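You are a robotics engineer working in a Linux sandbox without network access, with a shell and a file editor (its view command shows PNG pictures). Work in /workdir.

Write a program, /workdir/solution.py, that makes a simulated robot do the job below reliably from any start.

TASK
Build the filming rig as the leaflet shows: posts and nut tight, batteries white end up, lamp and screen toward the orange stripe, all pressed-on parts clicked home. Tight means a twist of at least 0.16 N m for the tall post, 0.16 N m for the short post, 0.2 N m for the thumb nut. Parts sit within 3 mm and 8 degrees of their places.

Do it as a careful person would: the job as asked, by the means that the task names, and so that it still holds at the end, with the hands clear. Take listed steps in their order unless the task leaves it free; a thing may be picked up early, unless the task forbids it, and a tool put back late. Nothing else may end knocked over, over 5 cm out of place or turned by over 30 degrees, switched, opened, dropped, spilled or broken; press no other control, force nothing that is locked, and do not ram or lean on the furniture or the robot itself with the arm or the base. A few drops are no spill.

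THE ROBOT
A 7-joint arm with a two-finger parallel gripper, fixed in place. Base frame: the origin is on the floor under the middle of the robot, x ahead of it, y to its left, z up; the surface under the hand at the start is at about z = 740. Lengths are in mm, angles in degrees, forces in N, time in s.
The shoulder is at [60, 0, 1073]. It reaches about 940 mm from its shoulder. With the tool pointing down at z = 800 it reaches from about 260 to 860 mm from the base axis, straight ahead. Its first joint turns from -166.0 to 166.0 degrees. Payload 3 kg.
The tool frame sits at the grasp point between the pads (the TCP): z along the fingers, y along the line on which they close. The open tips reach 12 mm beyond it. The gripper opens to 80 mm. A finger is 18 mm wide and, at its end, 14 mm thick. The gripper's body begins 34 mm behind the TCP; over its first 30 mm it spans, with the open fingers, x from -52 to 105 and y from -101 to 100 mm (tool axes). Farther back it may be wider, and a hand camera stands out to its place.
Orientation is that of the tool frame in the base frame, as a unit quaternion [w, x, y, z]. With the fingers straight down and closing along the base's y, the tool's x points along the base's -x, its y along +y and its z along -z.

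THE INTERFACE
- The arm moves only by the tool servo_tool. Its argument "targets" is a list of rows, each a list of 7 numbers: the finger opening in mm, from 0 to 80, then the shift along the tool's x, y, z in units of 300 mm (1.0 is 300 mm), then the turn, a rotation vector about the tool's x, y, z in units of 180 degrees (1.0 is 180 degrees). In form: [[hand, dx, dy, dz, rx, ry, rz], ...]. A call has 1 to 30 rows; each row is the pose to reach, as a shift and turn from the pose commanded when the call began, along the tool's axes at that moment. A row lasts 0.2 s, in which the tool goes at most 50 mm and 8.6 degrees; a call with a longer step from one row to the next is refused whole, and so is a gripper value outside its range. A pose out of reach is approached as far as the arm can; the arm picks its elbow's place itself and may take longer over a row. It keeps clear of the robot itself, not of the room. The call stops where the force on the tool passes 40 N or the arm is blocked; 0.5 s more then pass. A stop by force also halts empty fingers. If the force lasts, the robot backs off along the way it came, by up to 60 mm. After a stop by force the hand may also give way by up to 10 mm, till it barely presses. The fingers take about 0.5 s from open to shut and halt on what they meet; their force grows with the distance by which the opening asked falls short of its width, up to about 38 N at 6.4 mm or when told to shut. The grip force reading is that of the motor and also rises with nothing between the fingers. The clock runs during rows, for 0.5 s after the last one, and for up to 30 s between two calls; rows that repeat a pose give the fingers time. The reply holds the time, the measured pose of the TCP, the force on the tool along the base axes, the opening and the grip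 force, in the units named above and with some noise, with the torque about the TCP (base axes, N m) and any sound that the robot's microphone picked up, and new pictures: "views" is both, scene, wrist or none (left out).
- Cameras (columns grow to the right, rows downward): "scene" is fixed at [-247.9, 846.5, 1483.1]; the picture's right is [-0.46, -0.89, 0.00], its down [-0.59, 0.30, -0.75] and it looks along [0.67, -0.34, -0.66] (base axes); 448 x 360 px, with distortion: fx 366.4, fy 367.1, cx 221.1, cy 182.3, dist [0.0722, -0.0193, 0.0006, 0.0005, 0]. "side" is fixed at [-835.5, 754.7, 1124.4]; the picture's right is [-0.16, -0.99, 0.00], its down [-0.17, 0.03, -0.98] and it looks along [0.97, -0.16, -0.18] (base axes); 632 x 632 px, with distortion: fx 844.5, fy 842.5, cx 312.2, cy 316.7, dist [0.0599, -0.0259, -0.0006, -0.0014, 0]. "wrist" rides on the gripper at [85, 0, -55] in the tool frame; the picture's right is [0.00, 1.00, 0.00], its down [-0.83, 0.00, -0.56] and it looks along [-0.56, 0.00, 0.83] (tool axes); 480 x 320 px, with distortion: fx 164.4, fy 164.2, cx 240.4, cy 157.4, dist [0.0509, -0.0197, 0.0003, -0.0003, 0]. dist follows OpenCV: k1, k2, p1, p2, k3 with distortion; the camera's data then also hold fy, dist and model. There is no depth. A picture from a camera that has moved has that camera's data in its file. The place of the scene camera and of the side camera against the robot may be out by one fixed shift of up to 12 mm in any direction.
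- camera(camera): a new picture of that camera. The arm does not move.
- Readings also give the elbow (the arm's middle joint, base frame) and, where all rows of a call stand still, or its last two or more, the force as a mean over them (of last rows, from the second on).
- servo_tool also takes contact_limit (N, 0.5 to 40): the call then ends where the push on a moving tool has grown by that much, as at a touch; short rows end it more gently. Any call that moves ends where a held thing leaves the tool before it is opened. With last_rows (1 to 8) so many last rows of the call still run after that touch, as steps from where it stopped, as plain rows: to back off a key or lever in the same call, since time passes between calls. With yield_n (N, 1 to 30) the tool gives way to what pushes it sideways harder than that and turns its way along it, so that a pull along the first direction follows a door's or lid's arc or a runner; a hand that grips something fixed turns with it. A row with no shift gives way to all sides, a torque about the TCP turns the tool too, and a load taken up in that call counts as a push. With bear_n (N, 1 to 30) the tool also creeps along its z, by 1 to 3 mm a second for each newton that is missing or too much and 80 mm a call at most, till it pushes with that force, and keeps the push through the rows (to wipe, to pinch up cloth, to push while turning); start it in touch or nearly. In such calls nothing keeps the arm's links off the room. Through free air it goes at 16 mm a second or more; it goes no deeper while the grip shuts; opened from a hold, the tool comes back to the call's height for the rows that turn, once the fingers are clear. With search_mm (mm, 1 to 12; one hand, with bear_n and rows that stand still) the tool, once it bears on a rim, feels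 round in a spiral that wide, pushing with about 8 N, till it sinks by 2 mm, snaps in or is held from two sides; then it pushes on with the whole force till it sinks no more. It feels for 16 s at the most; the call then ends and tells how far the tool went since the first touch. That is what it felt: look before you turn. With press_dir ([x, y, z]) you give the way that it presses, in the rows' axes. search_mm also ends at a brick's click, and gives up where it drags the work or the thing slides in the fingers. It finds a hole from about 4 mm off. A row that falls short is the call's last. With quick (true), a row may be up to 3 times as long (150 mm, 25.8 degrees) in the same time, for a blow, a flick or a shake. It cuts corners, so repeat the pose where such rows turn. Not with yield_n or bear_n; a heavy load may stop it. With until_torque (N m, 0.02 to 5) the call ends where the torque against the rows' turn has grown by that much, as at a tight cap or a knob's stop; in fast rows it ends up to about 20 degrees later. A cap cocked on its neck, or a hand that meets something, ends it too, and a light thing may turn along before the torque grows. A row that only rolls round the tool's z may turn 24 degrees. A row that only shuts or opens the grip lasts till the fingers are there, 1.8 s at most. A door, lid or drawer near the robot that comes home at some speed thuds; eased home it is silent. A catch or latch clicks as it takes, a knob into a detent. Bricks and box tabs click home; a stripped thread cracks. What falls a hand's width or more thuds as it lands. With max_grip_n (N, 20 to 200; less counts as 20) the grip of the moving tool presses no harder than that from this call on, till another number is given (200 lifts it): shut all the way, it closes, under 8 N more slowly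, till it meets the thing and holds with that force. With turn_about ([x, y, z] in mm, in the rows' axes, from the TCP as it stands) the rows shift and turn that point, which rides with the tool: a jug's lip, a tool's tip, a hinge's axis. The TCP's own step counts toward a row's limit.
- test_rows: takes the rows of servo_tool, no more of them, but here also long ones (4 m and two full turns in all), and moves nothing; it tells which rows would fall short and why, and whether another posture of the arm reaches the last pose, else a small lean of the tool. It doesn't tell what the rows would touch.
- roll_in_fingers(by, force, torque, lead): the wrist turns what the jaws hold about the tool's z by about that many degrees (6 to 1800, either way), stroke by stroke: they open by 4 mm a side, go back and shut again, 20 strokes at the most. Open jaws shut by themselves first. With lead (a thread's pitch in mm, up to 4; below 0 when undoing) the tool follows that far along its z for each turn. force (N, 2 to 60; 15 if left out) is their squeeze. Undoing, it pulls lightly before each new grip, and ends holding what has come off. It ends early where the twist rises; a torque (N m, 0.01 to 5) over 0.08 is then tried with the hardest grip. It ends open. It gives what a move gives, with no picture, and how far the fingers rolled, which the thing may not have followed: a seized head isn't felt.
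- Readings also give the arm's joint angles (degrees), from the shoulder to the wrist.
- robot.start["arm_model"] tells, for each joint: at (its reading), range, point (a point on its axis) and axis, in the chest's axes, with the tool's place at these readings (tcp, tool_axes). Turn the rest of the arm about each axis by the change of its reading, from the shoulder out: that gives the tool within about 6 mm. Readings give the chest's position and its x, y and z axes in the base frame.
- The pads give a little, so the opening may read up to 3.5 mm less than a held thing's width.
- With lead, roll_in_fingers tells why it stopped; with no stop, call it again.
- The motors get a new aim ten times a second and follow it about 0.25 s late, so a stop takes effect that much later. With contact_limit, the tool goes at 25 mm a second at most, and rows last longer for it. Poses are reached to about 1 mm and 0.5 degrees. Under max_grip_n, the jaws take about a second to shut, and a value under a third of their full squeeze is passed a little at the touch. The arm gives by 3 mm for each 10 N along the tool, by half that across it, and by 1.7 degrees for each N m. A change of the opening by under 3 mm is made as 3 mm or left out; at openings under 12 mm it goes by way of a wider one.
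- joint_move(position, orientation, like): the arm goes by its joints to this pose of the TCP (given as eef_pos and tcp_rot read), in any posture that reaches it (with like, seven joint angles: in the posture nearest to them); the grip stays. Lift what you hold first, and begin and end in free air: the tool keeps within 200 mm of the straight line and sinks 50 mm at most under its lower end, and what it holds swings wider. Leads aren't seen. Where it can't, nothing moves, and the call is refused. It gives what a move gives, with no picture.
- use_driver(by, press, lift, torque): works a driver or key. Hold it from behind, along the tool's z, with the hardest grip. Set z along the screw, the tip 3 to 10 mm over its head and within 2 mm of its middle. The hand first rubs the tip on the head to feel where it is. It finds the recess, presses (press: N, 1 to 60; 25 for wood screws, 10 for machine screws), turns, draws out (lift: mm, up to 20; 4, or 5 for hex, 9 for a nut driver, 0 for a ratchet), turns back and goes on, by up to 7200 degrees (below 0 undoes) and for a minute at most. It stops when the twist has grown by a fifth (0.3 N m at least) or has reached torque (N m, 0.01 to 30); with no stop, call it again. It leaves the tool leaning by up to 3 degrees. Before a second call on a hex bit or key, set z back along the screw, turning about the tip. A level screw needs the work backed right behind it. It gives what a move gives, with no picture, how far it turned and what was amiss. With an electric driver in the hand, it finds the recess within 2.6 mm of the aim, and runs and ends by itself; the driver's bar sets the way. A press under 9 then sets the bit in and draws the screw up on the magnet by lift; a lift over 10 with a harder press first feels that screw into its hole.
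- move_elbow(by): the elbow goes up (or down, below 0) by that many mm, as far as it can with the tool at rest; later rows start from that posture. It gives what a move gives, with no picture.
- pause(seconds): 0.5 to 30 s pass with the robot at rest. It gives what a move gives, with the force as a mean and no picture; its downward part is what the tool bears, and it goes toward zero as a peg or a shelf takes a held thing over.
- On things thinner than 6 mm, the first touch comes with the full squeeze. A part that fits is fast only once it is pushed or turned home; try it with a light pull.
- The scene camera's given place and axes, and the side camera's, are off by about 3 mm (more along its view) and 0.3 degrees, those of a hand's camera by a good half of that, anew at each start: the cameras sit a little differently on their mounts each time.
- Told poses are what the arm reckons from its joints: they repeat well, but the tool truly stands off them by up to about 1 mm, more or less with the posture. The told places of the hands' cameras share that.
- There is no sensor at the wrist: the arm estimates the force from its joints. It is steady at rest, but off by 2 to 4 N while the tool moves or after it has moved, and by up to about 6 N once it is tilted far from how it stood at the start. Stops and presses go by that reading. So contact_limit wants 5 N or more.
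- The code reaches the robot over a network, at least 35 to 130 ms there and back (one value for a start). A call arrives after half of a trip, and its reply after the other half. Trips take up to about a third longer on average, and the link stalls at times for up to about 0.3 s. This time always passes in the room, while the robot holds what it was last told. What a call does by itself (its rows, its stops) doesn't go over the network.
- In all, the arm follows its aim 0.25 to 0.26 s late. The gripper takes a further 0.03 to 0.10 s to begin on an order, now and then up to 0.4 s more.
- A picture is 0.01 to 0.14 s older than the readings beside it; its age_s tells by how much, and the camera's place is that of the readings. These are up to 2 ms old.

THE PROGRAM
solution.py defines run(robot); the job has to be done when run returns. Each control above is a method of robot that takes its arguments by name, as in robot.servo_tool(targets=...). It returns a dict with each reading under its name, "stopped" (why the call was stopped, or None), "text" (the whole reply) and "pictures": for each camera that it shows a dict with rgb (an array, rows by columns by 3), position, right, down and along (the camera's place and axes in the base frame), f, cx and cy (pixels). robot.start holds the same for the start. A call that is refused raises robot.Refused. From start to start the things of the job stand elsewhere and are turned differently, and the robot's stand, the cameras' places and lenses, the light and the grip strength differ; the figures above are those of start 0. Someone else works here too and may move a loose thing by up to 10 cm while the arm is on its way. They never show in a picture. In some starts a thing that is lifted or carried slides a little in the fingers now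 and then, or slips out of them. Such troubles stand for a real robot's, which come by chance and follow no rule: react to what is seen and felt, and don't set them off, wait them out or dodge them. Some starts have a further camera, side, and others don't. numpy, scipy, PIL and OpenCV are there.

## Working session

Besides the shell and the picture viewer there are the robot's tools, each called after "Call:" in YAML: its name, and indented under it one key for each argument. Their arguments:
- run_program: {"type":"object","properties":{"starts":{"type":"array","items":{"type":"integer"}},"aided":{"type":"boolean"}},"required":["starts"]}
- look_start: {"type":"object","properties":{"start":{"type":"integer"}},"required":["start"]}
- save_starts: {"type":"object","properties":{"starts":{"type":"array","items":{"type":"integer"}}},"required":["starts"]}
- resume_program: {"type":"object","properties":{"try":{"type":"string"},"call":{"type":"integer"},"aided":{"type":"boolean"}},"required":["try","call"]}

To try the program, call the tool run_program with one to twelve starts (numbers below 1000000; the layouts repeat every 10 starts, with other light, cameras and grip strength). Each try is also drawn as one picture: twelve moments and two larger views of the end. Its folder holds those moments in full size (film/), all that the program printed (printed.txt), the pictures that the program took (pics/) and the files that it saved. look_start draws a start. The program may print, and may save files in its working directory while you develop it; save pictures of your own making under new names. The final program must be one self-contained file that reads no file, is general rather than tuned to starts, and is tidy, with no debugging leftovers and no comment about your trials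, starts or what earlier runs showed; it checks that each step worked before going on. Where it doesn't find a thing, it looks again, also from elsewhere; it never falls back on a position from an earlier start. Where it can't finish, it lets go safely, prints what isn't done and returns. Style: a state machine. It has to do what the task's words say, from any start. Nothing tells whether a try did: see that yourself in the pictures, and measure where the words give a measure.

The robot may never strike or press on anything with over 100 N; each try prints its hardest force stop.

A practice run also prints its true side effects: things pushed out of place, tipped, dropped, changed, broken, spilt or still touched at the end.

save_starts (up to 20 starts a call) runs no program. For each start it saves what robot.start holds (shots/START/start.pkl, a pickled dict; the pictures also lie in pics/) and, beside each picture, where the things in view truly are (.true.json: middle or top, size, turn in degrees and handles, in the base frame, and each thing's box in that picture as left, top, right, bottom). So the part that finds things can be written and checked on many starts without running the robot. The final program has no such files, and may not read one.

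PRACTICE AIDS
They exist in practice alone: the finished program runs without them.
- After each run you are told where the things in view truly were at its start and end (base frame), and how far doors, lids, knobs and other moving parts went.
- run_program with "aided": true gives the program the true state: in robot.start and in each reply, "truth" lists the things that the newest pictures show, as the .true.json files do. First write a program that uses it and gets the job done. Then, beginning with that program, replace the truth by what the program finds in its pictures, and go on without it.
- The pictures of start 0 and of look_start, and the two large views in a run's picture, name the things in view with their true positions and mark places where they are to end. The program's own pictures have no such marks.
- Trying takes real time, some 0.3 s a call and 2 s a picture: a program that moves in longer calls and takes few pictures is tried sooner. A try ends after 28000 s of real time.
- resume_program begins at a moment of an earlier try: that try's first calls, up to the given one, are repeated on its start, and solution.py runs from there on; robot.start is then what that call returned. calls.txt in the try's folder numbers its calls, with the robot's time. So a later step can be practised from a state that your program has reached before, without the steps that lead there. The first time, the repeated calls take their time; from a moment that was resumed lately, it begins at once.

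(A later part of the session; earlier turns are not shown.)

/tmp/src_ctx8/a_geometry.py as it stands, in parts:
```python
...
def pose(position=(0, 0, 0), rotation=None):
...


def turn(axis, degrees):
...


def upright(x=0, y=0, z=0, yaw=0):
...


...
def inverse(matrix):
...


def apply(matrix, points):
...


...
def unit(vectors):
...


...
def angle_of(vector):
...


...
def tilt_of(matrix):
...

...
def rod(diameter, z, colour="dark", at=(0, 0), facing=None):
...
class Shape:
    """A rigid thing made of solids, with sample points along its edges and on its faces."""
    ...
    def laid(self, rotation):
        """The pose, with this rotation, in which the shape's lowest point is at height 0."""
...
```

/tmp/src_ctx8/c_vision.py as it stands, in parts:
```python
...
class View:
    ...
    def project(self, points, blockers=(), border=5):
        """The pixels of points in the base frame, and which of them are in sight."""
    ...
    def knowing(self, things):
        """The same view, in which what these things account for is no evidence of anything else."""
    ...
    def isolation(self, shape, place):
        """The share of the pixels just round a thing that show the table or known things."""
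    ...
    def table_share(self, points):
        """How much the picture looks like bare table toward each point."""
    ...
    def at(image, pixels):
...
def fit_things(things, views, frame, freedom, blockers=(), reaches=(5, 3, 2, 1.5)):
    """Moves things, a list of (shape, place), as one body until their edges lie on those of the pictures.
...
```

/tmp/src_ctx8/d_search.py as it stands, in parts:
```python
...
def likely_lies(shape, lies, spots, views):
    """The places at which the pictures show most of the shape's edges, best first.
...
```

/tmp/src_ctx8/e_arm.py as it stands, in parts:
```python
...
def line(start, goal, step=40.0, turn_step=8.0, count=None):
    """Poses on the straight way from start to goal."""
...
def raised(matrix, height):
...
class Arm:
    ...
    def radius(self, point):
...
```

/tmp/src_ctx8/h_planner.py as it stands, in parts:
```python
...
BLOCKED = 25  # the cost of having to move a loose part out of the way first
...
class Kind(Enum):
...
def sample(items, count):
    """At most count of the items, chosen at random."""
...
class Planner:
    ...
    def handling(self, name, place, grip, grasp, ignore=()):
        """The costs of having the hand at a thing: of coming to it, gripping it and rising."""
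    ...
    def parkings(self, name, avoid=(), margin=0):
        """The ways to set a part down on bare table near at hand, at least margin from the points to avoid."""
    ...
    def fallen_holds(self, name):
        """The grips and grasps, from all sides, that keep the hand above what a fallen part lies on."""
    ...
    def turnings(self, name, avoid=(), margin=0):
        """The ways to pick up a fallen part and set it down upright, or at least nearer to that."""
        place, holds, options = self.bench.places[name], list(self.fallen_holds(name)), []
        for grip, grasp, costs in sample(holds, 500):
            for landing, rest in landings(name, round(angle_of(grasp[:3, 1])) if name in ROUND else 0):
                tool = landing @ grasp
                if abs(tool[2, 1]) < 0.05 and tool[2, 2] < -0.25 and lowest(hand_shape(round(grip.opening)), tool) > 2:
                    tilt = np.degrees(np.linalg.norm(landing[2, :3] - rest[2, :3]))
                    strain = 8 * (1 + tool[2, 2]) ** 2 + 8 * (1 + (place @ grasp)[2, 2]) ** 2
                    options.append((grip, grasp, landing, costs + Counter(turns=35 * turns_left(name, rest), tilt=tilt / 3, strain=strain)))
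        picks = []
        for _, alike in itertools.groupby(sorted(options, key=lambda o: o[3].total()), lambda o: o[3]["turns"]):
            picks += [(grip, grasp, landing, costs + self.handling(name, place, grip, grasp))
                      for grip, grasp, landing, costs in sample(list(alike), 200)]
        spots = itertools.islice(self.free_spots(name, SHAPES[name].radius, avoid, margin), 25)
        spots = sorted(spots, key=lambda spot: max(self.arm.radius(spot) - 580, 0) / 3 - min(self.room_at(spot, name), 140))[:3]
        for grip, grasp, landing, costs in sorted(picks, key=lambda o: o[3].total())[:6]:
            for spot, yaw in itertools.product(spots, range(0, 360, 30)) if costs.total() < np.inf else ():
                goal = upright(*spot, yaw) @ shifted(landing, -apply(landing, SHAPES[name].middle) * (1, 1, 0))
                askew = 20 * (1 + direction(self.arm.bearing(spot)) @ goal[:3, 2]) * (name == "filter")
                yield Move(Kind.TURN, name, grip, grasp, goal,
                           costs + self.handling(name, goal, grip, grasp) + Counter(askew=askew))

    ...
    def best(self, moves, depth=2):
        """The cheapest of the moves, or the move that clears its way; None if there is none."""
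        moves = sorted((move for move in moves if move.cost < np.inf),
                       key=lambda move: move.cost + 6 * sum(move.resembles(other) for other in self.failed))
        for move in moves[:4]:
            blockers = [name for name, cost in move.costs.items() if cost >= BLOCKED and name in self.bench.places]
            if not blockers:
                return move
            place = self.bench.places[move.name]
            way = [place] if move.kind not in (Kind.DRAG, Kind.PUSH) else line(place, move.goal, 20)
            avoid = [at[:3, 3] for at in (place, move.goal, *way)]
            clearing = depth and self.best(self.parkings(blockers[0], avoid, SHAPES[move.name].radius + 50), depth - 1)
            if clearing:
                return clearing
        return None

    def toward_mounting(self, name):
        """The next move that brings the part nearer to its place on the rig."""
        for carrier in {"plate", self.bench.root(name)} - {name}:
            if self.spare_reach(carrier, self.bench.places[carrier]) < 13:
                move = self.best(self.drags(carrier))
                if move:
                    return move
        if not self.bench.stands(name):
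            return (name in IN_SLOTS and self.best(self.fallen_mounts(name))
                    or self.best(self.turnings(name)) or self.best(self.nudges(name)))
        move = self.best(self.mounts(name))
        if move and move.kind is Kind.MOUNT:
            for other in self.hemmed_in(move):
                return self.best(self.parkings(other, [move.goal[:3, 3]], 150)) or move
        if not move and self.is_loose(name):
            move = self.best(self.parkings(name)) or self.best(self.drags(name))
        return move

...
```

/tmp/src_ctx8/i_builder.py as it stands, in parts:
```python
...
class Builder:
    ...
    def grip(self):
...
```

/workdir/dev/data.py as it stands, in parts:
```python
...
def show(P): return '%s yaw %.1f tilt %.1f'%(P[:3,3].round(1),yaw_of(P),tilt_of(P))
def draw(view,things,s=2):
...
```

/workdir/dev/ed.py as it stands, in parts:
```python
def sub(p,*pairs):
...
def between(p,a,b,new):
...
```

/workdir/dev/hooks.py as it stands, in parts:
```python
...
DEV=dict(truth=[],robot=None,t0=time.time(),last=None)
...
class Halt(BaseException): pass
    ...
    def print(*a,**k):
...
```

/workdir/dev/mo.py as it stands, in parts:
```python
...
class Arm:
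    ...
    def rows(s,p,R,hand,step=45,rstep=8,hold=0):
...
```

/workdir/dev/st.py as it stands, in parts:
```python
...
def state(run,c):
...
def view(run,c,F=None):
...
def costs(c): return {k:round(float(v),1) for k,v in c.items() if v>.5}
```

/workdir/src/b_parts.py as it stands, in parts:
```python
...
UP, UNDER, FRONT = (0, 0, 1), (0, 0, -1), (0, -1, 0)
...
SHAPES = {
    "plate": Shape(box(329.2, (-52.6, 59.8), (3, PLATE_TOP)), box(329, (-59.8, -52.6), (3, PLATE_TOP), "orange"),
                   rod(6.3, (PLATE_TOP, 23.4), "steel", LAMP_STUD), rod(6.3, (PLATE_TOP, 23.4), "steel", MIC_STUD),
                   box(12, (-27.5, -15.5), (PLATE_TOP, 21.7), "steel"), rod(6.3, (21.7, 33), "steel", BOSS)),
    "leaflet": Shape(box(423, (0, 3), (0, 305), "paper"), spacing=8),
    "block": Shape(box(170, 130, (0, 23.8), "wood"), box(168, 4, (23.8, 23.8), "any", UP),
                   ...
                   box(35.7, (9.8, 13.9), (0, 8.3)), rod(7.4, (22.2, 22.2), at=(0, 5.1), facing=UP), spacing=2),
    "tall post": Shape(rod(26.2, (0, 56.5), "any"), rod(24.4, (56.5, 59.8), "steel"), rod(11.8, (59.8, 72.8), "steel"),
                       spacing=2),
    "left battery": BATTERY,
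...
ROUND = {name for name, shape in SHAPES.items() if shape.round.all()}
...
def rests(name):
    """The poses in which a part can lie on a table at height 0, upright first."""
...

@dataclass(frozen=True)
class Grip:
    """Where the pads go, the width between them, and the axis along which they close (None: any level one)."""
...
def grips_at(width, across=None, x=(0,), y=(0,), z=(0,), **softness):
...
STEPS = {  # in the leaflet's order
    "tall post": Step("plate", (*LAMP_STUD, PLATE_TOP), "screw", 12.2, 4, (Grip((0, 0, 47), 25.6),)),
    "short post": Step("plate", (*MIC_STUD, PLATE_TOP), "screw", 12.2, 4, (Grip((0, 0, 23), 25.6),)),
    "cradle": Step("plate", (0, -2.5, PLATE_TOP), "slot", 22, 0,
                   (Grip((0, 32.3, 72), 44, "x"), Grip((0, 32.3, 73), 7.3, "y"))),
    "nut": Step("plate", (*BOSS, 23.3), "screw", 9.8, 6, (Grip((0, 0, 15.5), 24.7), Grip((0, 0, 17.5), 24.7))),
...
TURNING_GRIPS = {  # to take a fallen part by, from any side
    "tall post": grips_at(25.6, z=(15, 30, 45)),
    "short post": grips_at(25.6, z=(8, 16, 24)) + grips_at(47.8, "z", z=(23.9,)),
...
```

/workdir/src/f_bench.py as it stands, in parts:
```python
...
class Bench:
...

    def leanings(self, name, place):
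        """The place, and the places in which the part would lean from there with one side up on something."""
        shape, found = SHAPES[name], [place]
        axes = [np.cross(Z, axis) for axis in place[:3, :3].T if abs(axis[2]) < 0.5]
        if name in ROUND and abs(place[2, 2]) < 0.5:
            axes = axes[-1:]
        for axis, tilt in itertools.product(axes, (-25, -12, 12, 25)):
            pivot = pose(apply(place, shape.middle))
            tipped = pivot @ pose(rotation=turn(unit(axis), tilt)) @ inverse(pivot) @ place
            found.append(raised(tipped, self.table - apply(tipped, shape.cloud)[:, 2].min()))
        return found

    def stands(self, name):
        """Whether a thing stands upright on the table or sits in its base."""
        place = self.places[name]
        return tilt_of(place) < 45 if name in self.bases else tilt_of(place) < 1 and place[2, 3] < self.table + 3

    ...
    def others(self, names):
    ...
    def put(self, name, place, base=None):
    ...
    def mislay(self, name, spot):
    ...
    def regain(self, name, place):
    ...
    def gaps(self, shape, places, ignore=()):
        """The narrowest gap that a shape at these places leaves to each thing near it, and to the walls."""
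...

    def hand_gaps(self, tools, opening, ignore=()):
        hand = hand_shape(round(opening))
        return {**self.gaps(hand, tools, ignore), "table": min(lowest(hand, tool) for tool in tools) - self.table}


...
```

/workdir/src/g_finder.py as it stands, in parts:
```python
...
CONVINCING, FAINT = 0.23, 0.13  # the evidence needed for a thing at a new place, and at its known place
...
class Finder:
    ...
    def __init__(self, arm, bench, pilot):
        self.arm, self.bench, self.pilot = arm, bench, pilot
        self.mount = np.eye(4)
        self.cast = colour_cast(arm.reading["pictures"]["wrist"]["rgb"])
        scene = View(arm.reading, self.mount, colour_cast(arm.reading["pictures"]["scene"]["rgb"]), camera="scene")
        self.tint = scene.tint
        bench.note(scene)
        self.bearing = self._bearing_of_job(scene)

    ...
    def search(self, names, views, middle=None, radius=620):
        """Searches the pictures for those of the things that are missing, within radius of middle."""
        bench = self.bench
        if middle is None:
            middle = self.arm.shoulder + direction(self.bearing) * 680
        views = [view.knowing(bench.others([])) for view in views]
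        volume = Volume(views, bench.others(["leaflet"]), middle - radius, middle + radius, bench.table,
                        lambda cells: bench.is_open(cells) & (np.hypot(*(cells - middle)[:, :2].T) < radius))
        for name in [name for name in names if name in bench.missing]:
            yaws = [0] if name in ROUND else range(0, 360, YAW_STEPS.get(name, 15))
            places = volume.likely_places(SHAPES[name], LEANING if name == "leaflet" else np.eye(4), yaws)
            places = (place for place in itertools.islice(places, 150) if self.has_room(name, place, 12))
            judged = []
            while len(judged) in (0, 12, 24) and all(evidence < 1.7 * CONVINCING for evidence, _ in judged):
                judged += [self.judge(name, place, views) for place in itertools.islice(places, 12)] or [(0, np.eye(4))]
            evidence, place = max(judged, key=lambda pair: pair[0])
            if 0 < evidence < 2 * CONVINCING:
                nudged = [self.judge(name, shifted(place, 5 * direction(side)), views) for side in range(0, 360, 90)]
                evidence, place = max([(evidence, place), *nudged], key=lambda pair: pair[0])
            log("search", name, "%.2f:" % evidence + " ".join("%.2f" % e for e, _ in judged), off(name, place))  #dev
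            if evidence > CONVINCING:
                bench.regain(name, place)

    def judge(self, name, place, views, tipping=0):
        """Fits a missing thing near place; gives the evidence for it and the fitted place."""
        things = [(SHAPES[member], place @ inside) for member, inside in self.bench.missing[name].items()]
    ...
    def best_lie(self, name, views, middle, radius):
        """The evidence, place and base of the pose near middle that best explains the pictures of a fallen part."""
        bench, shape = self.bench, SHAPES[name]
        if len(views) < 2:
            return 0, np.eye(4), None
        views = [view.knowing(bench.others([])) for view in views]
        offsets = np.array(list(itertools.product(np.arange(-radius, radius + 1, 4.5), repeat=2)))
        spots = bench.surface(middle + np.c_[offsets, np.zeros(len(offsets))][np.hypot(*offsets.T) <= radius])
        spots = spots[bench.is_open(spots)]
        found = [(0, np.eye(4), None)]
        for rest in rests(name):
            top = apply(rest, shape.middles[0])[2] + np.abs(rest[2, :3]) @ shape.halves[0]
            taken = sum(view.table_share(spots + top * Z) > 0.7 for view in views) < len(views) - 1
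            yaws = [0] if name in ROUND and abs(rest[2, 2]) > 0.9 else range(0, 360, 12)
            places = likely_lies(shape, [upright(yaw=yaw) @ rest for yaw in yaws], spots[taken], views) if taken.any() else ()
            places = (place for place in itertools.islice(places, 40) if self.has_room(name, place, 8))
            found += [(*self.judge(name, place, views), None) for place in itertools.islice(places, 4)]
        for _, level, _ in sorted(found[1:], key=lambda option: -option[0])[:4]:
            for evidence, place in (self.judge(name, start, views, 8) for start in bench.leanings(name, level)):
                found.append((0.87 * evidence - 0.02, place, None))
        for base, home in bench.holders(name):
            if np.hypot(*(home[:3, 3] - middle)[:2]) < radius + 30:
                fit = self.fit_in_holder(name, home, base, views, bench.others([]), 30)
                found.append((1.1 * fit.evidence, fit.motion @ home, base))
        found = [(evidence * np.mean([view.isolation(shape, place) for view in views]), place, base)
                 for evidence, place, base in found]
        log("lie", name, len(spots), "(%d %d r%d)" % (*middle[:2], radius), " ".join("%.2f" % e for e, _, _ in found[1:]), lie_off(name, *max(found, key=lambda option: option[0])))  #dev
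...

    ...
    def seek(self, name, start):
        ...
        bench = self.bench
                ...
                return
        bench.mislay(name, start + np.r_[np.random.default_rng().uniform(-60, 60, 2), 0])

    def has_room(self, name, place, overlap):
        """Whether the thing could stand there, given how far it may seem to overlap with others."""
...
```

```bash
cd /workdir; export OMP_NUM_THREADS=1 OPENBLAS_NUM_THREADS=1; grep -n "def draw" -A14 dev/data.py | cut -c1-200; cat > dev/tp.py <<'E'
exec(open('/workdir/dev/st.py').read())
n='tall post'; rows=[]
for run,c in (('043_start93',75),('043_start98',78),('043_start90',146)):
    vs=[k for k in (int(f[-8:-4]) for f in sorted(glob.glob('runs/'+run+'/v*.pkl'))) if k<=c][-4:]
    arm,b,pl,pi,F=state(run,vs[0]); V=[view(run,k) for k in vs]; t=[t for t in DEV['truth'] if t['name']==n][0]; mid=np.array(t['centre']); b.mislay(n,mid); log=lambda *a:0
    e,P,_=F.best_lie(n,V,mid,40); V=[v.knowing(b.others([])) for v in V]; print(run,t,'best %.2f'%e,show(P),apply(P,SHAPES[n].middle).round(1),angle_of(P[:3,2]))
    R=[]
    for dy in (-6,0,6):
      for s in (-4,-2,0,2,4):
        Q=pose(mid,turn(Z,angle_of(P[:3,2])+90+dy)@turn(X,t['tilt']))@pose(-SHAPES[n].middle+Z*s)
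        f=fit_things([(SHAPES[n],Q)],V,pose(mid),(3,3,2,2,2,3),b.others([]),(3,2,1.5)); R.append((f.evidence,f.support,f.colour,f.motion@Q))
    e,s,cc,Q=max(R,key=lambda r:r[0]); print('  near truth %.2f s%.2f c%.2f'%(e,s,cc),show(Q),apply(Q,SHAPES[n].middle).round(1),'iso %.2f'%np.mean([v.isolation(SHAPES[n],Q) for v in V]))
    ims=[]
    for v in V:
        u=v.project(mid[None])[0][0]; w=60; s=2.6; x,y=int(np.clip(u[0]-w,0,480-2*w)*s),int(np.clip(u[1]-w,0,320-2*w)*s)
        ims.append(draw(v,[(SHAPES[n],Q)],s)[y:y+int(2*w*s),x:x+int(2*w*s)])
    rows.append(np.hstack(ims))
cv2.imwrite('pics/a.png',np.vstack(rows))
E
python3 dev/tp.py
```

```text
14:def draw(view,things,s=2):
15-    im=cv2.resize((np.sqrt(view.light)*255).astype(np.uint8)[:,:,::-1],None,fx=s,fy=s,interpolation=cv2.INTER_CUBIC)
16-    for sh,P in things:
17-        p,t,c=sh.outline(apply(inverse(P),view.camera[:3,3])); q,v=view.project(apply(P,p[c]))
18-        for u in q[v]: im[int((u[1]+.5)*s),int((u[0]+.5)*s)]=(0,255,0)
19-    return im
20-_casts={}
21-def cast_of(d,cam='wrist'):
22-    if (d,cam) not in _casts:
23-        import re; s=re.search(r'start(\d+)',d)[1]; f=glob.glob('/workdir/runs/*_start%s/pics/000_%s.png'%(s,cam))+glob.glob('/workdir/shots/%s/pics/000_%s.png'%(s,cam))
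24-        _casts[d,cam]=colour_cast(cv2.imread(sorted(f)[0])[:,:,::-1])
25-    return _casts[d,cam]
26-TINT=(216.,.35)
043_start93 {'name': 'tall post', 'centre': [362.0, 704.0, 761.0], 'size': [26.0, 26.0, 73.0], 'yaw': 95.0, 'tilt': 76, 'foot_top_z': [736.0, 785.0]} best 0.17 [410.3 680.8 764.2] yaw -114.2 tilt 90.0 [377.1 695.8 764.2] 155.75448913354697
  near truth 0.28 s0.29 c0.95 [396.3 689.6 752.4] yaw -113.6 tilt 78.0 [363.7 703.8 760. ] iso 0.75
043_start98 {'name': 'tall post', 'centre': [390.0, 729.0, 760.0], 'size': [26.0, 26.0, 73.0], 'yaw': -102.0, 'tilt': 78, 'foot_top_z': [734.0, 785.0]} best 0.26 [421.9 721.  759.9] yaw -102.9 tilt 92.3 [386.5 729.3 758.4] 166.885510141725
  near truth 0.32 s0.34 c0.95 [427.  724.3 750.6] yaw -97.0 tilt 77.9 [391.7 728.6 758.2] iso 0.78
043_start90 {'name': 'tall post', 'centre': [367.0, 752.0, 753.0], 'size': [26.0, 26.0, 73.0], 'yaw': 66.0, 'tilt': 90, 'foot_top_z': [737.0, 768.0]} best 0.23 [333.4 765.9 753.5] yaw 66.1 tilt 90.0 [366.7 751.1 753.5] -23.90280096269201
  near truth 0.36 s0.49 c0.72 [332.2 767.5 752.1] yaw 64.2 tilt 87.9 [364.9 751.6 753.5] iso 0.70
```

View /workdir/pics/a.png

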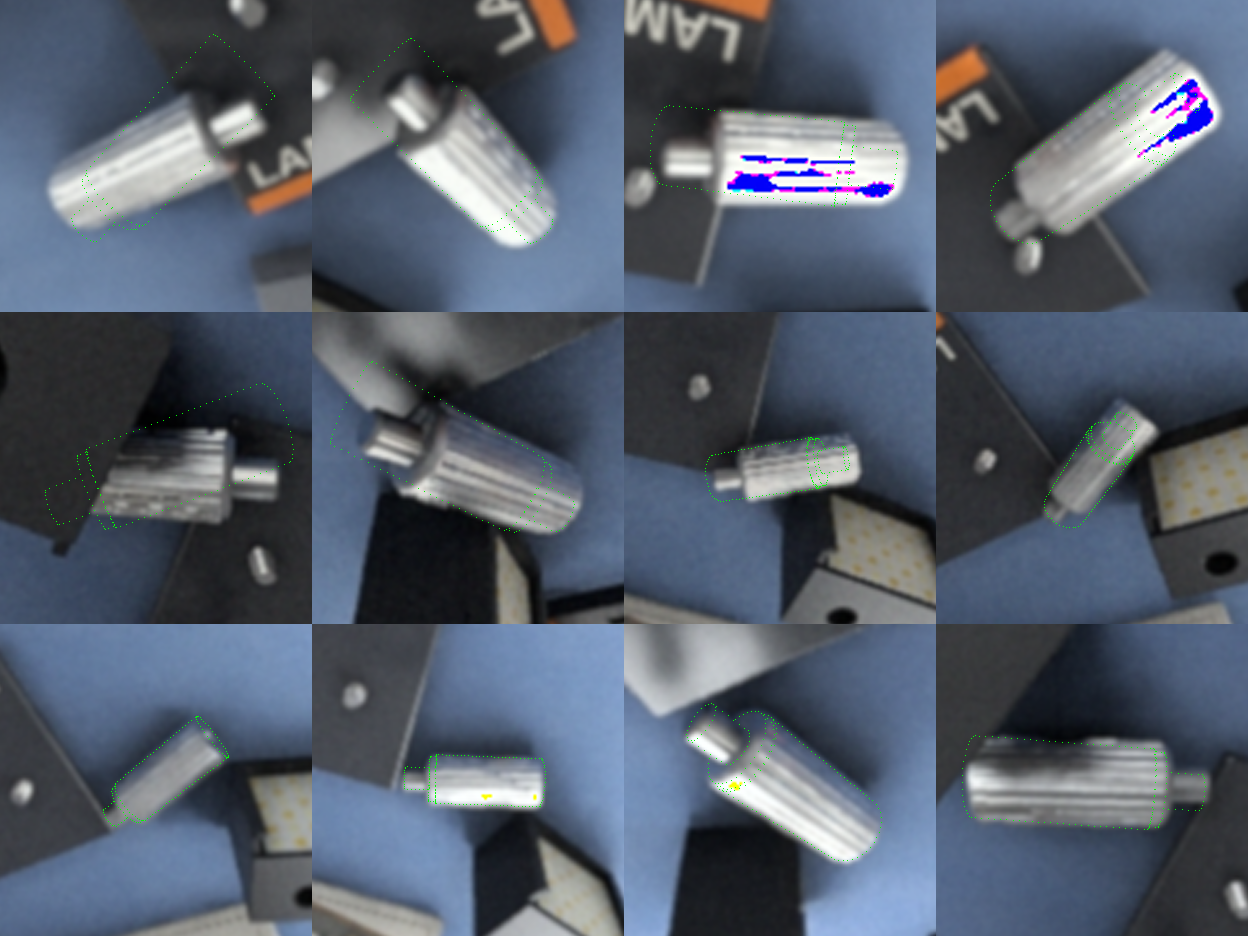

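```bash
cd /workdir; export OMP_NUM_THREADS=1 OPENBLAS_NUM_THREADS=1; python3 - <<'E'
exec(open('dev/ed.py').read())
between('f_bench.py','    def leanings(','    def stands(','''    def leanings(self, name, place):
        """The places near this one in which a part would lean with one side up on something."""
        shape, pivot = SHAPES[name], pose(apply(place, SHAPES[name].middle))
        rolls = name in ROUND and abs(place[2, 2]) < 0.5
        axes = [unit(np.cross(Z, axis)) for axis in place[:3, 2 * rolls:3].T if abs(axis[2]) < 0.5]
        for axis, tilt, yaw in itertools.product(axes, (0, -12, 12, -25, 25), (0, 180) if rolls else (0,)):
            tipped = pivot @ pose(rotation=turn(axis, tilt) @ turn(Z, yaw)) @ inverse(pivot) @ place
            yield raised(tipped, self.table - apply(tipped, shape.cloud)[:, 2].min()) if tilt else tipped

''')
sub('g_finder.py','-option[0])[:4]:','-option[0])[:3]:')
E
cat > dev/tp.py <<'E'
exec(open('/workdir/dev/st.py').read())
n='tall post'; import multiprocessing as mp
M={'old':SHAPES[n]}
M['foot']=Shape(rod(26.2,(2,56.5),'any'),rod(23.6,(0,2),'any'),rod(24.4,(56.5,59.8),'steel'),rod(11.8,(59.8,72.8),'steel'),spacing=2)
M['foot25']=Shape(rod(25.6,(2,56.5),'any'),rod(23.6,(0,2),'any'),rod(24.4,(56.5,59.8),'steel'),rod(11.8,(59.8,72.8),'steel'),spacing=2)
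M['one']=Shape(rod(25.6,(0.5,59.3),'any'),rod(11.8,(59.3,72.8),'steel'),spacing=2)
M['onest']=Shape(rod(25.6,(0.5,59.3),'steel'),rod(11.8,(59.3,72.8),'steel'),spacing=2)
def work(a):
    run,c=a
    vs=[k for k in (int(f[-8:-4]) for f in sorted(glob.glob('runs/'+run+'/v*.pkl'))) if k<=c][-4:]
    arm,b,pl,pi,F=state(run,vs[0]); V=[view(run,k) for k in vs]; t=[t for t in DEV['truth'] if t['name']==n][0]; mid=np.array(t['centre']); b.mislay(n,mid); o=[]
    for k,m in M.items():
        SHAPES[n]=m; e,P,_=F.best_lie(n,V,mid+(5,-4,0),45); o.append('%s %.2f e%.1f t%.0f y%.0f'%(k,e,np.linalg.norm(apply(P,m.middle)-mid),tilt_of(P),angle_of(P[:3,2])))
    return '%s %d t%d | '%(run[-2:],c,t['tilt'])+' | '.join(o)
log=lambda *a:0
for r in mp.get_context('fork').Pool(2).imap(work,[('043_start93',75),('043_start93',248),('043_start93',468),('043_start98',78),('043_start98',105),('043_start90',111),('043_start90',146),('043_start90',183),('043_start90',378)]): print(r)
E
python3 dev/tp.py
```

```text
93 75 t76 | old 0.17 e17.5 t90 y156 | foot 0.14 e12.3 t90 y155 | foot25 0.13 e13.2 t90 y140 | one 0.17 e12.8 t90 y139 | onest 0.29 e13.6 t104 y147
93 248 t76 | old 0.20 e5.4 t97 y153 | foot 0.19 e18.7 t74 y-33 | foot25 0.14 e17.1 t90 y158 | one 0.16 e12.7 t95 y143 | onest 0.26 e14.3 t103 y149
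93 468 t76 | old 0.16 e9.2 t90 y152 | foot 0.14 e40.4 t90 y142 | foot25 0.15 e11.5 t90 y156 | one 0.17 e24.8 t75 y-32 | onest 0.31 e14.1 t105 y146
98 78 t78 | old 0.28 e1.9 t78 y-20 | foot 0.22 e13.7 t77 y-21 | foot25 0.19 e42.2 t180 y-68 | one 0.27 e2.3 t78 y-20 | onest 0.33 e2.4 t78 y-20
98 105 t78 | old 0.27 e1.7 t79 y-20 | foot 0.20 e40.8 t180 y-41 | foot25 0.21 e10.3 t78 y-19 | one 0.28 e2.3 t78 y-21 | onest 0.34 e2.3 t78 y-21
90 111 t86 | old 0.25 e3.0 t90 y159 | foot 0.25 e2.7 t90 y-22 | foot25 0.24 e3.2 t90 y-22 | one 0.27 e3.0 t85 y160 | onest 0.31 e1.1 t86 y-24
90 146 t90 | old 0.23 e1.1 t90 y-24 | foot 0.23 e1.7 t90 y-24 | foot25 0.23 e1.8 t90 y-23 | one 0.28 e1.3 t90 y-24 | onest 0.33 e1.3 t90 y-24
90 183 t91 | old 0.22 e1.1 t90 y-21 | foot 0.28 e1.7 t90 y-21 | foot25 0.23 e1.7 t90 y-20 | one 0.27 e1.1 t90 y-21 | onest 0.29 e1.1 t90 y-21
90 378 t90 | old 0.27 e0.9 t90 y-17 | foot 0.39 e1.9 t90 y-17 | foot25 0.34 e1.9 t90 y-18 | one 0.37 e0.8 t90 y-17 | onest 0.42 e0.8 t90 y-17
```

```bash
cd /workdir; export OMP_NUM_THREADS=1 OPENBLAS_NUM_THREADS=1; cat > dev/tp2.py <<'E'
exec(open('/workdir/dev/st.py').read())
n='tall post'; rows=[]; log=lambda *a:0
if os.environ.get('M'): SHAPES[n]=Shape(rod(25.6,(0.5,59.3),os.environ['M']),rod(11.8,(59.3,72.8),'steel'),spacing=2)
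for run,c,y0 in (('043_start93',75,-35),('043_start93',248,-35),('043_start98',78,-20)):
    vs=[k for k in (int(f[-8:-4]) for f in sorted(glob.glob('runs/'+run+'/v*.pkl'))) if k<=c][-4:]
    arm,b,pl,pi,F=state(run,vs[0]); V=[view(run,k) for k in vs]; t=[t for t in DEV['truth'] if t['name']==n][0]; mid=np.array(t['centre']); b.mislay(n,mid)
    V=[v.knowing(b.others([])) for v in V]; R=[]
    for dy in (-12,-6,0,6,12):
      for s in (-2,0,2):
        Q=pose(mid,turn(Z,y0+90+dy)@turn(X,t['tilt']))@pose(-SHAPES[n].middle+Z*s)
        f=fit_things([(SHAPES[n],Q)],V,pose(mid),(3,3,2,2,2,3),b.others([]),(3,2,1.5)); R.append((f.evidence,f.support,f.colour,f.motion@Q))
    e,s,cc,Q=max(R,key=lambda r:r[0]); print('  near truth %.2f s%.2f c%.2f'%(e,s,cc),show(Q),angle_of(Q[:3,2]),apply(Q,SHAPES[n].middle).round(1),'iso %.2f'%np.mean([v.isolation(SHAPES[n],Q) for v in V]),F.has_room(n,Q,4),'judge %.2f'%F.judge(n,Q,V,8)[0])
    ims=[]
    for v in V:
        u=v.project(mid[None])[0][0]; w=60; s=2.6; x,y=int(np.clip(u[0]-w,0,480-2*w)*s),int(np.clip(u[1]-w,0,320-2*w)*s); v.light=np.minimum(v.light,1)
        ims.append(draw(v,[(SHAPES[n],Q)],s)[y:y+int(2*w*s),x:x+int(2*w*s)])
    rows.append(np.hstack(ims))
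cv2.imwrite('pics/a.png',np.vstack(rows))
E
M=steel python3 dev/tp2.py; python3 dev/tp2.py
```

```text
  near truth 0.42 s0.47 c0.89 [332.1 724.6 752.6] yaw 55.4 tilt 76.4 -34.54272984671896 [361.4 704.4 761.2] iso 0.80 True judge 0.39
  near truth 0.43 s0.48 c0.89 [332.1 724.5 752.4] yaw 55.4 tilt 76.2 -34.56236270989606 [361.4 704.3 761.2] iso 0.80 True judge 0.43
  near truth 0.49 s0.65 c0.75 [354.2 740.2 752.4] yaw 69.9 tilt 78.2 -20.127918260350306 [387.9 727.9 759.9] iso 0.80 True judge 0.50
  near truth 0.31 s0.42 c0.73 [332.5 724.4 752.4] yaw 55.3 tilt 75.6 -34.626672709285515 [361.6 704.3 761.4] iso 0.81 True judge 0.29
  near truth 0.32 s0.47 c0.67 [332.9 723.5 753.4] yaw 57.0 tilt 75.8 -33.534830235364794 [362.3 704.  762.3] iso 0.82 True judge 0.32
  near truth 0.42 s0.57 c0.74 [355.  740.5 752.2] yaw 69.0 tilt 78.1 -20.46010372783116 [388.3 728.  759.7] iso 0.80 True judge 0.40
```

View /workdir/pics/a.png

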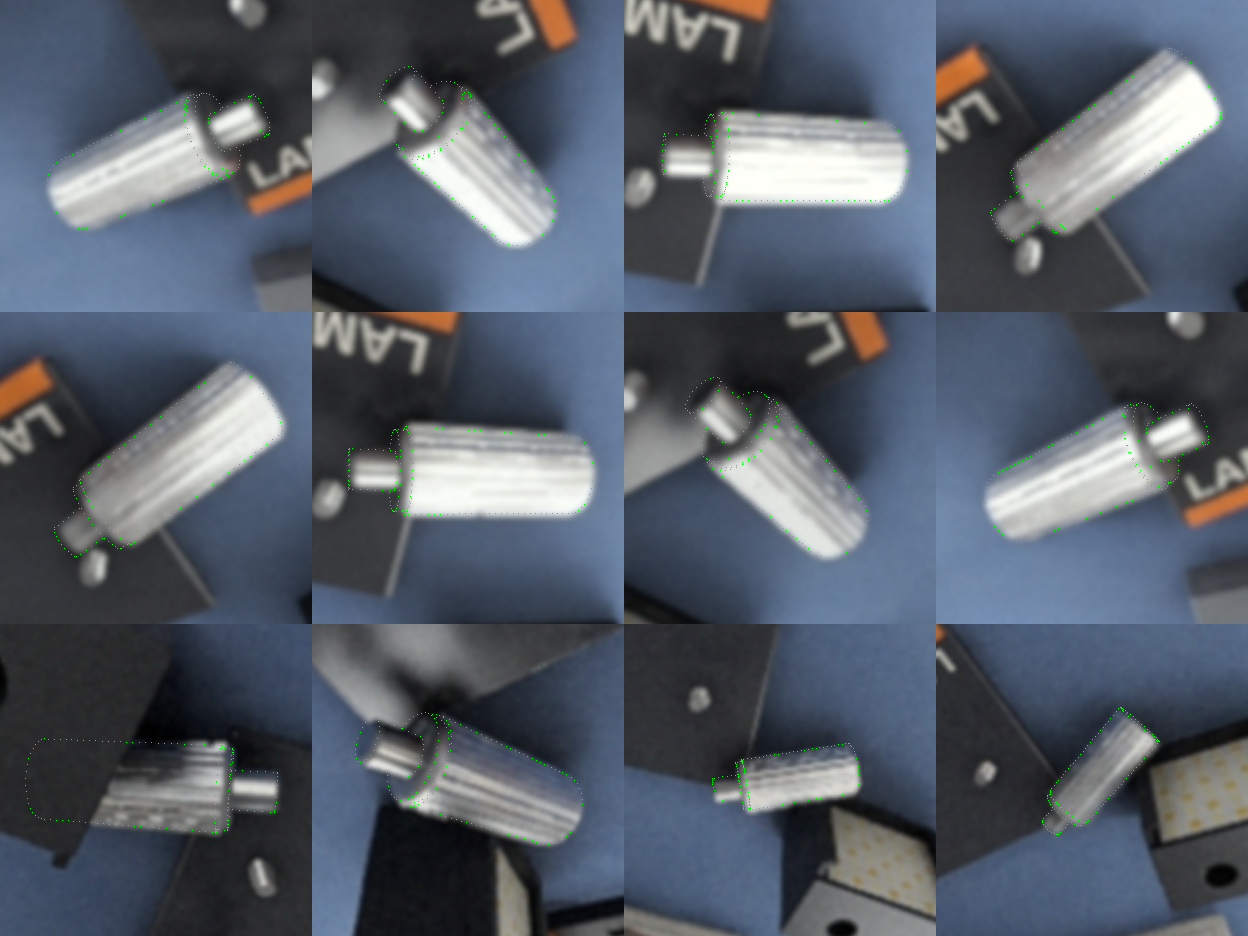

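```bash
cd /workdir; export OMP_NUM_THREADS=1 OPENBLAS_NUM_THREADS=1; python3 - <<'E'
exec(open('dev/ed.py').read())
between('f_bench.py','    def leanings(','    def stands(','')
sub('b_parts.py','''@dataclass(frozen=True)
class Grip:''','''def leanings(name, rest):
    """The poses in which a part lies about like this, but with one side up on something low."""
    return [SHAPES[name].laid(turn(axis, tilt) @ rest[:3, :3])
            for axis in ((X,) if name in ROUND else (X, Y)) for tilt in (-15, 15)]


@dataclass(frozen=True)
class Grip:''')
between('g_finder.py','        for rest in rests(name):','        for base, home in bench.holders','''        for rest, tipping in itertools.product(rests(name), (0, 10)):
            top = apply(rest, shape.middles[0])[2] + np.abs(rest[2, :3]) @ shape.halves[0]
            taken = spots[sum(view.table_share(spots + top * Z) > 0.7 for view in views) < len(views) - 1]
            lies = [upright(yaw=yaw) @ lie for lie in (leanings(name, rest) if tipping else [rest])
                    for yaw in ((0,) if name in ROUND and abs(lie[2, 2]) > 0.99 else range(0, 360, 12))]
            places = itertools.islice(likely_lies(shape, lies, taken, views), 40) if len(taken) else ()
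            places = (place for place in places if self.has_room(name, place, 8) and (not tipping or bench.touches(name, place, 10)))
            for evidence, place in (self.judge(name, place, views, tipping) for place in itertools.islice(places, 4)):
                found.append((evidence * (1 if not tipping else 0.95 * bench.touches(name, place, 3)), place, None))
''')
sub('f_bench.py','''    def hand_gaps(''','''    def touches(self, name, place, gap):
        return min(self.gaps(SHAPES[name], [place]).values()) < gap

    def hand_gaps(''')
E
sed -i "s/^M\['foot.*//" dev/tp.py; time python3 dev/tp.py
```

```text
93 75 t76 | old 0.23 e0.5 t77 y-34 | one 0.23 e0.6 t77 y-34 | onest 0.34 e13.7 t105 y146
93 248 t76 | old 0.25 e1.0 t77 y-34 | one 0.25 e0.7 t76 y-34 | onest 0.35 e13.7 t105 y146
93 468 t76 | old 0.26 e0.6 t77 y-34 | one 0.26 e1.5 t76 y-33 | onest 0.34 e1.5 t76 y-33
98 78 t78 | old 0.30 e2.4 t77 y-22 | one 0.31 e2.4 t78 y-20 | onest 0.37 e2.4 t78 y-20
98 105 t78 | old 0.30 e1.7 t79 y-20 | one 0.32 e2.3 t78 y-21 | onest 0.39 e2.3 t78 y-21
90 111 t86 | old 0.25 e3.0 t90 y159 | one 0.25 e2.4 t90 y-22 | onest 0.29 e2.4 t90 y-22
90 146 t90 | old 0.23 e1.1 t90 y-24 | one 0.28 e1.3 t90 y-24 | onest 0.33 e1.3 t90 y-24
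90 183 t91 | old 0.22 e1.1 t90 y-21 | one 0.27 e1.1 t90 y-21 | onest 0.29 e1.1 t90 y-21
90 378 t90 | old 0.27 e0.9 t90 y-17 | one 0.37 e0.8 t90 y-17 | onest 0.42 e0.8 t90 y-17
real	1m2.765s
user	1m54.473s
sys	0m0.414s
```

```bash
cd /workdir; export OMP_NUM_THREADS=1 OPENBLAS_NUM_THREADS=1; cat dev/det.py | cut -c1-220; grep -h "search tall\|search nut" runs/042*/log.txt | cut -c1-70
```

```text
# offline survey on recorded runs: python3 dev/det.py 034_start45 ...
exec(open('/workdir/dev/data.py').read())
class R: pass
def survey(d):
    rs=readings('runs/'+d)[:20]; S=pickle.load(open(sorted(glob.glob('runs/%s/s*PLAN.pkl'%d))[0],'rb')); S0=pickle.load(open('runs/%s/s0000_SURVEY.pkl'%d,'rb'))
    rs=[pickle.load(open(f,'rb')) for f in sorted(glob.glob('runs/%s/v*.pkl'%d)) if int(f[-8:-4])<=S['call']]
    T={NAMES.get(t['name'],t['name']):t for r in rs for t in r['truth']}
    b=Bench(S['bench']['shoulder']); vars(b).update(S0['bench']); arm=Arm.__new__(Arm); arm.shoulder=b.shoulder
    F=Finder.__new__(Finder); vars(F).update(S0['finder'],arm=arm,bench=b,pilot=None)
    global log,off
    def off(n,P):
        if n not in T or n=='leaflet': return ''
        return '' if np.linalg.norm(apply(P,SHAPES[n].middle)[:2]-T[n]['centre'][:2])<7 else 'WRONG'
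    def log(*a):
        if a[0]=='search':
            e,rest=a[2].split(':'); rest=list(map(float,rest.split())); print('%s %s%s%s'%(a[1][:3],e[2:],'#%d'%np.argmax(rest) if np.argmax(rest)>2 else '',a[3]),end=' ')
    vs=[View(q,np.eye(4),cast_of(d),TINT) for q in rs]; t=time.time(); print(d[-2:],end=' ')
    for v in vs[:10]: b.note(v)
    F.search(('plate','leaflet'),vs[:10]); F.bearing=arm.bearing(b.places['plate'][:3,3])
    for v in vs[10:]: b.note(v)
    F.calibrate(['plate'],vs[16:],vs); F.search(LOOSE,vs); print('%.0fs'%(time.time()-t),flush=True)
for d in sys.argv[1:]: survey(d)
#46 search nut 0.39:0.38 ERR(0.8 -0.4 0.3)
#46 search tall post 0.67:0.67 0.06 0.13 0.07 0.08 0.08 0.04 0.13 0.08
#46 search nut 0.54:0.54 ERR(0.3 -0.7 0.1)
#46 search tall post 0.63:0.63 0.06 0.05 0.11 0.04 0.05 0.03 0.07 0.07
#46 search nut 0.43:0.40 ERR(0.7 -0.0 -0.1)
#46 search tall post 0.34:0.32 0.05 0.08 0.05 0.07 0.04 0.07 0.07 0.13
#46 search nut 0.44:0.43 ERR(-0.4 -0.4 0.2)
#46 search tall post 0.60:0.60 0.07 0.06 0.07 0.10 0.07 0.04 0.06 0.05
#46 search nut 0.36:0.35 ERR(1.6 -0.2 -0.3)
#46 search tall post 0.44:0.44 0.07 0.08 0.04 0.07 0.05 0.12 0.11 0.26
#46 search nut 0.39:0.39 ERR(0.6 0.5 -1.4)
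#46 search tall post 0.56:0.56 0.05 0.06 0.07 0.12 0.06 0.10 0.07 0.05
#46 search nut 0.40:0.40 ERR(-0.1 0.0 1.0)
#46 search tall post 0.61:0.61 0.04 0.13 0.06 0.04 0.04 0.26 0.11 0.05
#44 search nut 0.34:0.33 ERR(-0.1 0.3 -0.4)
#44 search tall post 0.58:0.58 0.03 0.05 0.03 0.05 0.05 0.05 0.05 0.11
#46 search nut 0.49:0.49 ERR(0.5 -0.3 -0.3)
#46 search tall post 0.61:0.61 0.06 0.01 0.17 0.09 0.10 0.24 0.07 0.10
```

```bash
cd /workdir; export OMP_NUM_THREADS=1 OPENBLAS_NUM_THREADS=1; python3 - <<'E'
s=open('dev/det.py').read()
s=s.replace("class R: pass","if os.environ.get('X'): exec(os.environ['X'])")
open('dev/det.py','w').write(s)
E
R="042_start80 042_start81 042_start82 042_start83 042_start84 042_start85 042_start86 042_start87 042_start89"
(X="SHAPES['tall post']=Shape(rod(25.6,(0.5,59.3),'any'),rod(11.8,(59.3,72.8),'steel'),spacing=2)" python3 dev/det.py $R | grep -o "^[0-9]*\|\(tal\|nut\) [^ ]*" | tr '\n' ' ' > /tmp/d1.txt &
X="SHAPES['tall post']=Shape(rod(25.6,(0,59.6),'any'),rod(24,(59.6,59.6),'steel',facing=UP),rod(11.8,(59.6,72.8),'steel'),spacing=2)" python3 dev/det.py $R | grep -o "^[0-9]*\|\(tal\|nut\) [^ ]*" | tr '\n' ' ' > /tmp/d2.txt; wait); cat /tmp/d1.txt; echo; cat /tmp/d2.txt
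```

```text
80 nut 46 tal 58 81 nut 54 tal 66 82 nut 51 tal 35#5 83 nut 50 tal 59 84 nut 48 tal 25WRONG 85 nut 50 tal 48 86 nut 59 tal 62 87 nut 47 tal 51#4 89 nut 57 tal 59#4 
80 nut 46 tal 68 81 nut 54 tal 71 82 nut 51 tal 35#5 83 nut 50 tal 63 84 nut 48 tal 49 85 nut 50 tal 55 86 nut 59 tal 67 87 nut 47 tal 59#4 89 nut 57 tal 62#4 
```

```bash
cd /workdir; export OMP_NUM_THREADS=1 OPENBLAS_NUM_THREADS=1; python3 - <<'E'
exec(open('dev/ed.py').read())
sub('b_parts.py','''Shape(rod(26.2, (0, 56.5), "any"), rod(24.4, (56.5, 59.8), "steel"), rod(11.8, (59.8, 72.8), "steel"),
                       spacing=2),''','''Shape(rod(25.6, (0, 59.6), "any"), rod(24, (59.6, 59.6), "steel", facing=UP),
                       rod(11.8, (59.6, 72.8), "steel"), spacing=2),''',
'"tall post": grips_at(25.6, z=(15, 30, 45)),','"tall post": grips_at(25.6, z=(15, 30, 45)) + grips_at(72.8, "z", z=(36.4,)),')
E
(timeout 570 python3 dev/lies.py 043_start90 043_start91 043_start92 043_start94 043_start95 043_start98 > /tmp/lies1.txt); cut -c1-900 /tmp/lies1.txt; echo ======; cut -c1-900 /tmp/lies0.txt
```

```text
======
SEEK time 4.2
 true : lef32 lef33 tal35 lef35 tal37 nut41 sho42 sho43 sho43 nut45 nut45 lam46 nut46 tal49 sho50 sho51 tal52 nut54 tal56 tal56 cra56 cra58 lam58 cra61 lam62 cra62 cra62 tal64 lam65 lef68 nut68 lef68 hol71 hol71 hol72 hol73 lef75
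 false: tal19 tal17 tal15 tal15 tal13 tal13 tal13 lef12 tal11
 wrong: tal29(043_98#97 e8 t78/90) tal29(043_98#124 e8 t78/90)
EXAMINE time 2.5
 true : tal23 tal24 tal26 tal26 nut28 lef31 sho31 tal32 sho33 sho34 lef34 sho35 lef35 sho35 sho37 nut37 tal38 sho38 nut39 sho39 tal40 lef40 tal41 nut41 nut41 tal41 tal42 tal44 lam45 tal45 nut46 lam46 tal47 lam47 tal48 lam49 cra50 lam51 nut52 lam54 lef54 cra54 tal54 cra57 hol57 nut57 cra57 hol58 lef60 cra61 tal62 hol64 tal64 hol67 tal68 lef71
 false: tal20(043_98#287) tal19 tal18 tal18 tal17 tal16 tal16 tal15 tal15 tal15 tal14 tal14 tal13 tal13 tal13 tal13 tal12 tal11
 wrong: nut37(043_97#417 e1 t180/0) nut48(043_97#853 e2 t180/1) nut39(043_97#877 e1 t180/0) nut49(043_97#930 e2 t180/1) nut38(043_97#958 e1 t180/0) nut47(043_97#1011 e2 t180/1) nut47(043_97#1039 e2 t180/1) nut49(043_97#1067 e2 t180/1) nut49(043_97#1107 e2 t180/1) tal20(043_98#91 e9 t78/90) tal19(043_98#105 e12 t78/90) tal22(043_98#118 e8 t78/90)
```

```bash
cd /workdir; export OMP_NUM_THREADS=1 OPENBLAS_NUM_THREADS=1; cat > dev/tp3.py <<'E'
exec(open('/workdir/dev/st.py').read())
n='tall post'; log=lambda *a:0
for run,c in (('043_start93',75),('043_start98',78),('043_start90',111),('043_start90',146),('043_start90',378)):
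    vs=[k for k in (int(f[-8:-4]) for f in sorted(glob.glob('runs/'+run+'/v*.pkl'))) if k<=c][-4:]
    arm,b,pl,pi,F=state(run,vs[0]); V=[view(run,k) for k in vs]; t=[t for t in DEV['truth'] if t['name']==n][0]; mid=np.array(t['centre']); b.mislay(n,mid)
    t0=time.time(); e,P,_=F.best_lie(n,V,mid+(5,-4,0),45); t1=time.time(); b.regain(n,P); m=pl.toward_mounting(n)
    print(run,c,'%.2f e%.1f t%.0f y%.0f r%.0f'%(e,np.linalg.norm(apply(P,SHAPES[n].middle)-mid),tilt_of(P),angle_of(P[:3,2]),arm.radius(mid)),'%.0fs'%(t1-t0),m and (m.kind.name,m.name,m.grip.width,costs(m.costs)))
    for w in (25.6,72.8):
        H=[(pl.handling(n,P,g,gr)+cs) for g,gr,cs in pl.fallen_holds(n) if g.width==w]
        print('   ',w,len(H),[costs(h) for h in sorted(H,key=lambda h:(sum(v==np.inf for v in h.values())+('reach' in h and h['reach']==np.inf),h.total()))[:2]])
E
python3 dev/tp3.py; nohup python3 dev/lies.py 043_start90 043_start91 043_start92 043_start94 043_start95 043_start98 > /tmp/lies1.txt 2>&1 &
```

```text
043_start93 75 0.21 e1.0 t76 y-33 r766 4s ('TURN', 'tall post', 25.6, {'grip': 2.2, 'strain': 1.3, 'plate': 4.0, 'lean': 12.6, 'roll': 0.7})
    25.6 141 [{'plate': 4.0, 'lean': 3.9, 'roll': 0.7, 'grip': 2.2}, {'plate': 3.2, 'lamp': 3.5, 'lean': 2.6, 'roll': 0.7, 'grip': 2.2}]
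    72.8 14 [{'table': 2.0, 'itself': 2.6, 'lean': 2.7, 'grip': 3.1}, {'table': 2.0, 'itself': 2.6, 'reach': 1.0, 'lean': 2.4, 'grip': 2.7}]
043_start98 78 0.34 e2.3 t78 y-20 r800 5s ('TURN', 'tall post', 72.8, {'grip': 3.4, 'turns': 35.0, 'tilt': 6.3, 'table': 2.9, 'itself': 5.2, 'lean': 4.9})
    25.6 137 [{'reach': inf, 'grip': 3.0}, {'reach': inf, 'grip': 2.9}]
    72.8 18 [{'table': 2.9, 'itself': 2.6, 'lean': 4.3, 'grip': 3.4}, {'table': 2.9, 'itself': 2.6, 'lean': 5.4, 'grip': 3.8}]
043_start90 111 0.21 e9.3 t90 y158 r815 4s ('NUDGE', 'tall post', 0, {'itself': 1.2, 'lean': 3.3, 'cramp': 68.0, 'way': 9.0, 'rolls': 13.4})
    25.6 102 [{'reach': inf, 'grip': 4.1}, {'reach': inf, 'grip': 3.5}]
    72.8 34 [{'plate': inf, 'lamp': 25.0, 'table': 3.8, 'itself': 2.6, 'reach': 4.5, 'lean': 1.3, 'grip': 0.9}, {'plate': inf, 'lamp': 25.0, 'itself': 2.6, 'reach': 4.2, 'lean': 1.3, 'grip': 2.6}]
043_start90 146 0.28 e2.6 t90 y157 r812 4s ('NUDGE', 'tall post', 0, {'itself': 1.2, 'lean': 3.3, 'cramp': 64.6, 'way': 9.0, 'rolls': 13.5})
    25.6 102 [{'reach': inf, 'grip': 4.1}, {'reach': inf, 'grip': 3.5}]
    72.8 34 [{'plate': inf, 'lamp': 25.0, 'table': 3.8, 'itself': 2.6, 'reach': 3.6, 'lean': 1.2, 'grip': 0.9}, {'plate': inf, 'lamp': 25.0, 'itself': 2.6, 'reach': 3.3, 'lean': 1.2, 'grip': 2.6}]
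043_start90 378 0.31 e0.9 t90 y-17 r790 4s ('NUDGE', 'tall post', 0, {'itself': 1.2, 'lean': 3.3, 'cramp': 26.7, 'way': 9.0, 'rolls': 19.5})
    25.6 102 [{'lamp': 25.0, 'reach': 4.0, 'roll': 0.7, 'grip': 2.6}, {'lamp': 25.0, 'reach': 4.0, 'roll': 0.8, 'grip': 2.6}]
    72.8 34 [{'itself': 2.6, 'lean': 1.3, 'grip': 2.6}, {'itself': 2.6, 'lean': 2.5, 'grip': 2.9}]
```

```bash
cd /workdir; export OMP_NUM_THREADS=1 OPENBLAS_NUM_THREADS=1; python3 - <<'E'
exec(open('dev/ed.py').read())
between('h_planner.py','        for move in moves[:4]:','    def toward_mounting','''        tried = Counter()
        for move in moves:
            blocker = next((name for name, cost in move.costs.items() if cost >= BLOCKED and name in self.bench.places), None)
            if not blocker:
                return move
            tried[blocker] += 1
            if depth and tried[blocker] <= 2:
                place = self.bench.places[move.name]
                way = line(place, move.goal, 20) if move.kind in (Kind.DRAG, Kind.PUSH) else [move.goal]
                avoid = [at[:3, 3] for at in (place, *way)]
                clearing = self.best(self.parkings(blocker, avoid, SHAPES[move.name].radius + 50), depth - 1)
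                if clearing:
                    return clearing
        return None

''')
sub('h_planner.py','''            picks += [(grip, grasp, landing, costs + self.handling(name, place, grip, grasp))
                      for grip, grasp, landing, costs in sample(list(alike), 200)]
''','''            picks += sorted(((grip, grasp, landing, costs + self.handling(name, place, grip, grasp))
                             for grip, grasp, landing, costs in sample(list(alike), 200)), key=lambda o: o[3].total())[:5]
''','in sorted(picks, key=lambda o: o[3].total())[:6]:','in sorted(picks, key=lambda o: o[3].total())[:10]:')
sub('g_finder.py','''        self.mount = np.eye(4)
''','''        self.mount = np.eye(4)
        self.needed = dict.fromkeys(STEPS, CONVINCING)  # for a fallen part; less after each search in vain
''','''        if evidence > CONVINCING:
            bench.regain(name, place)
            bench.put(name, place, base)
        return evidence > CONVINCING
''','''        if evidence > self.needed[name]:
            bench.regain(name, place)
            bench.put(name, place, base)
        return name in bench.places
''','''        bench.mislay(name, start + np.r_''','''        self.needed[name] = max(self.needed[name] - 0.04, FAINT)
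        bench.mislay(name, start + np.r_''')
E
sleep 420; cut -c1-1200 /tmp/lies1.txt
```

```text
(no output)
```

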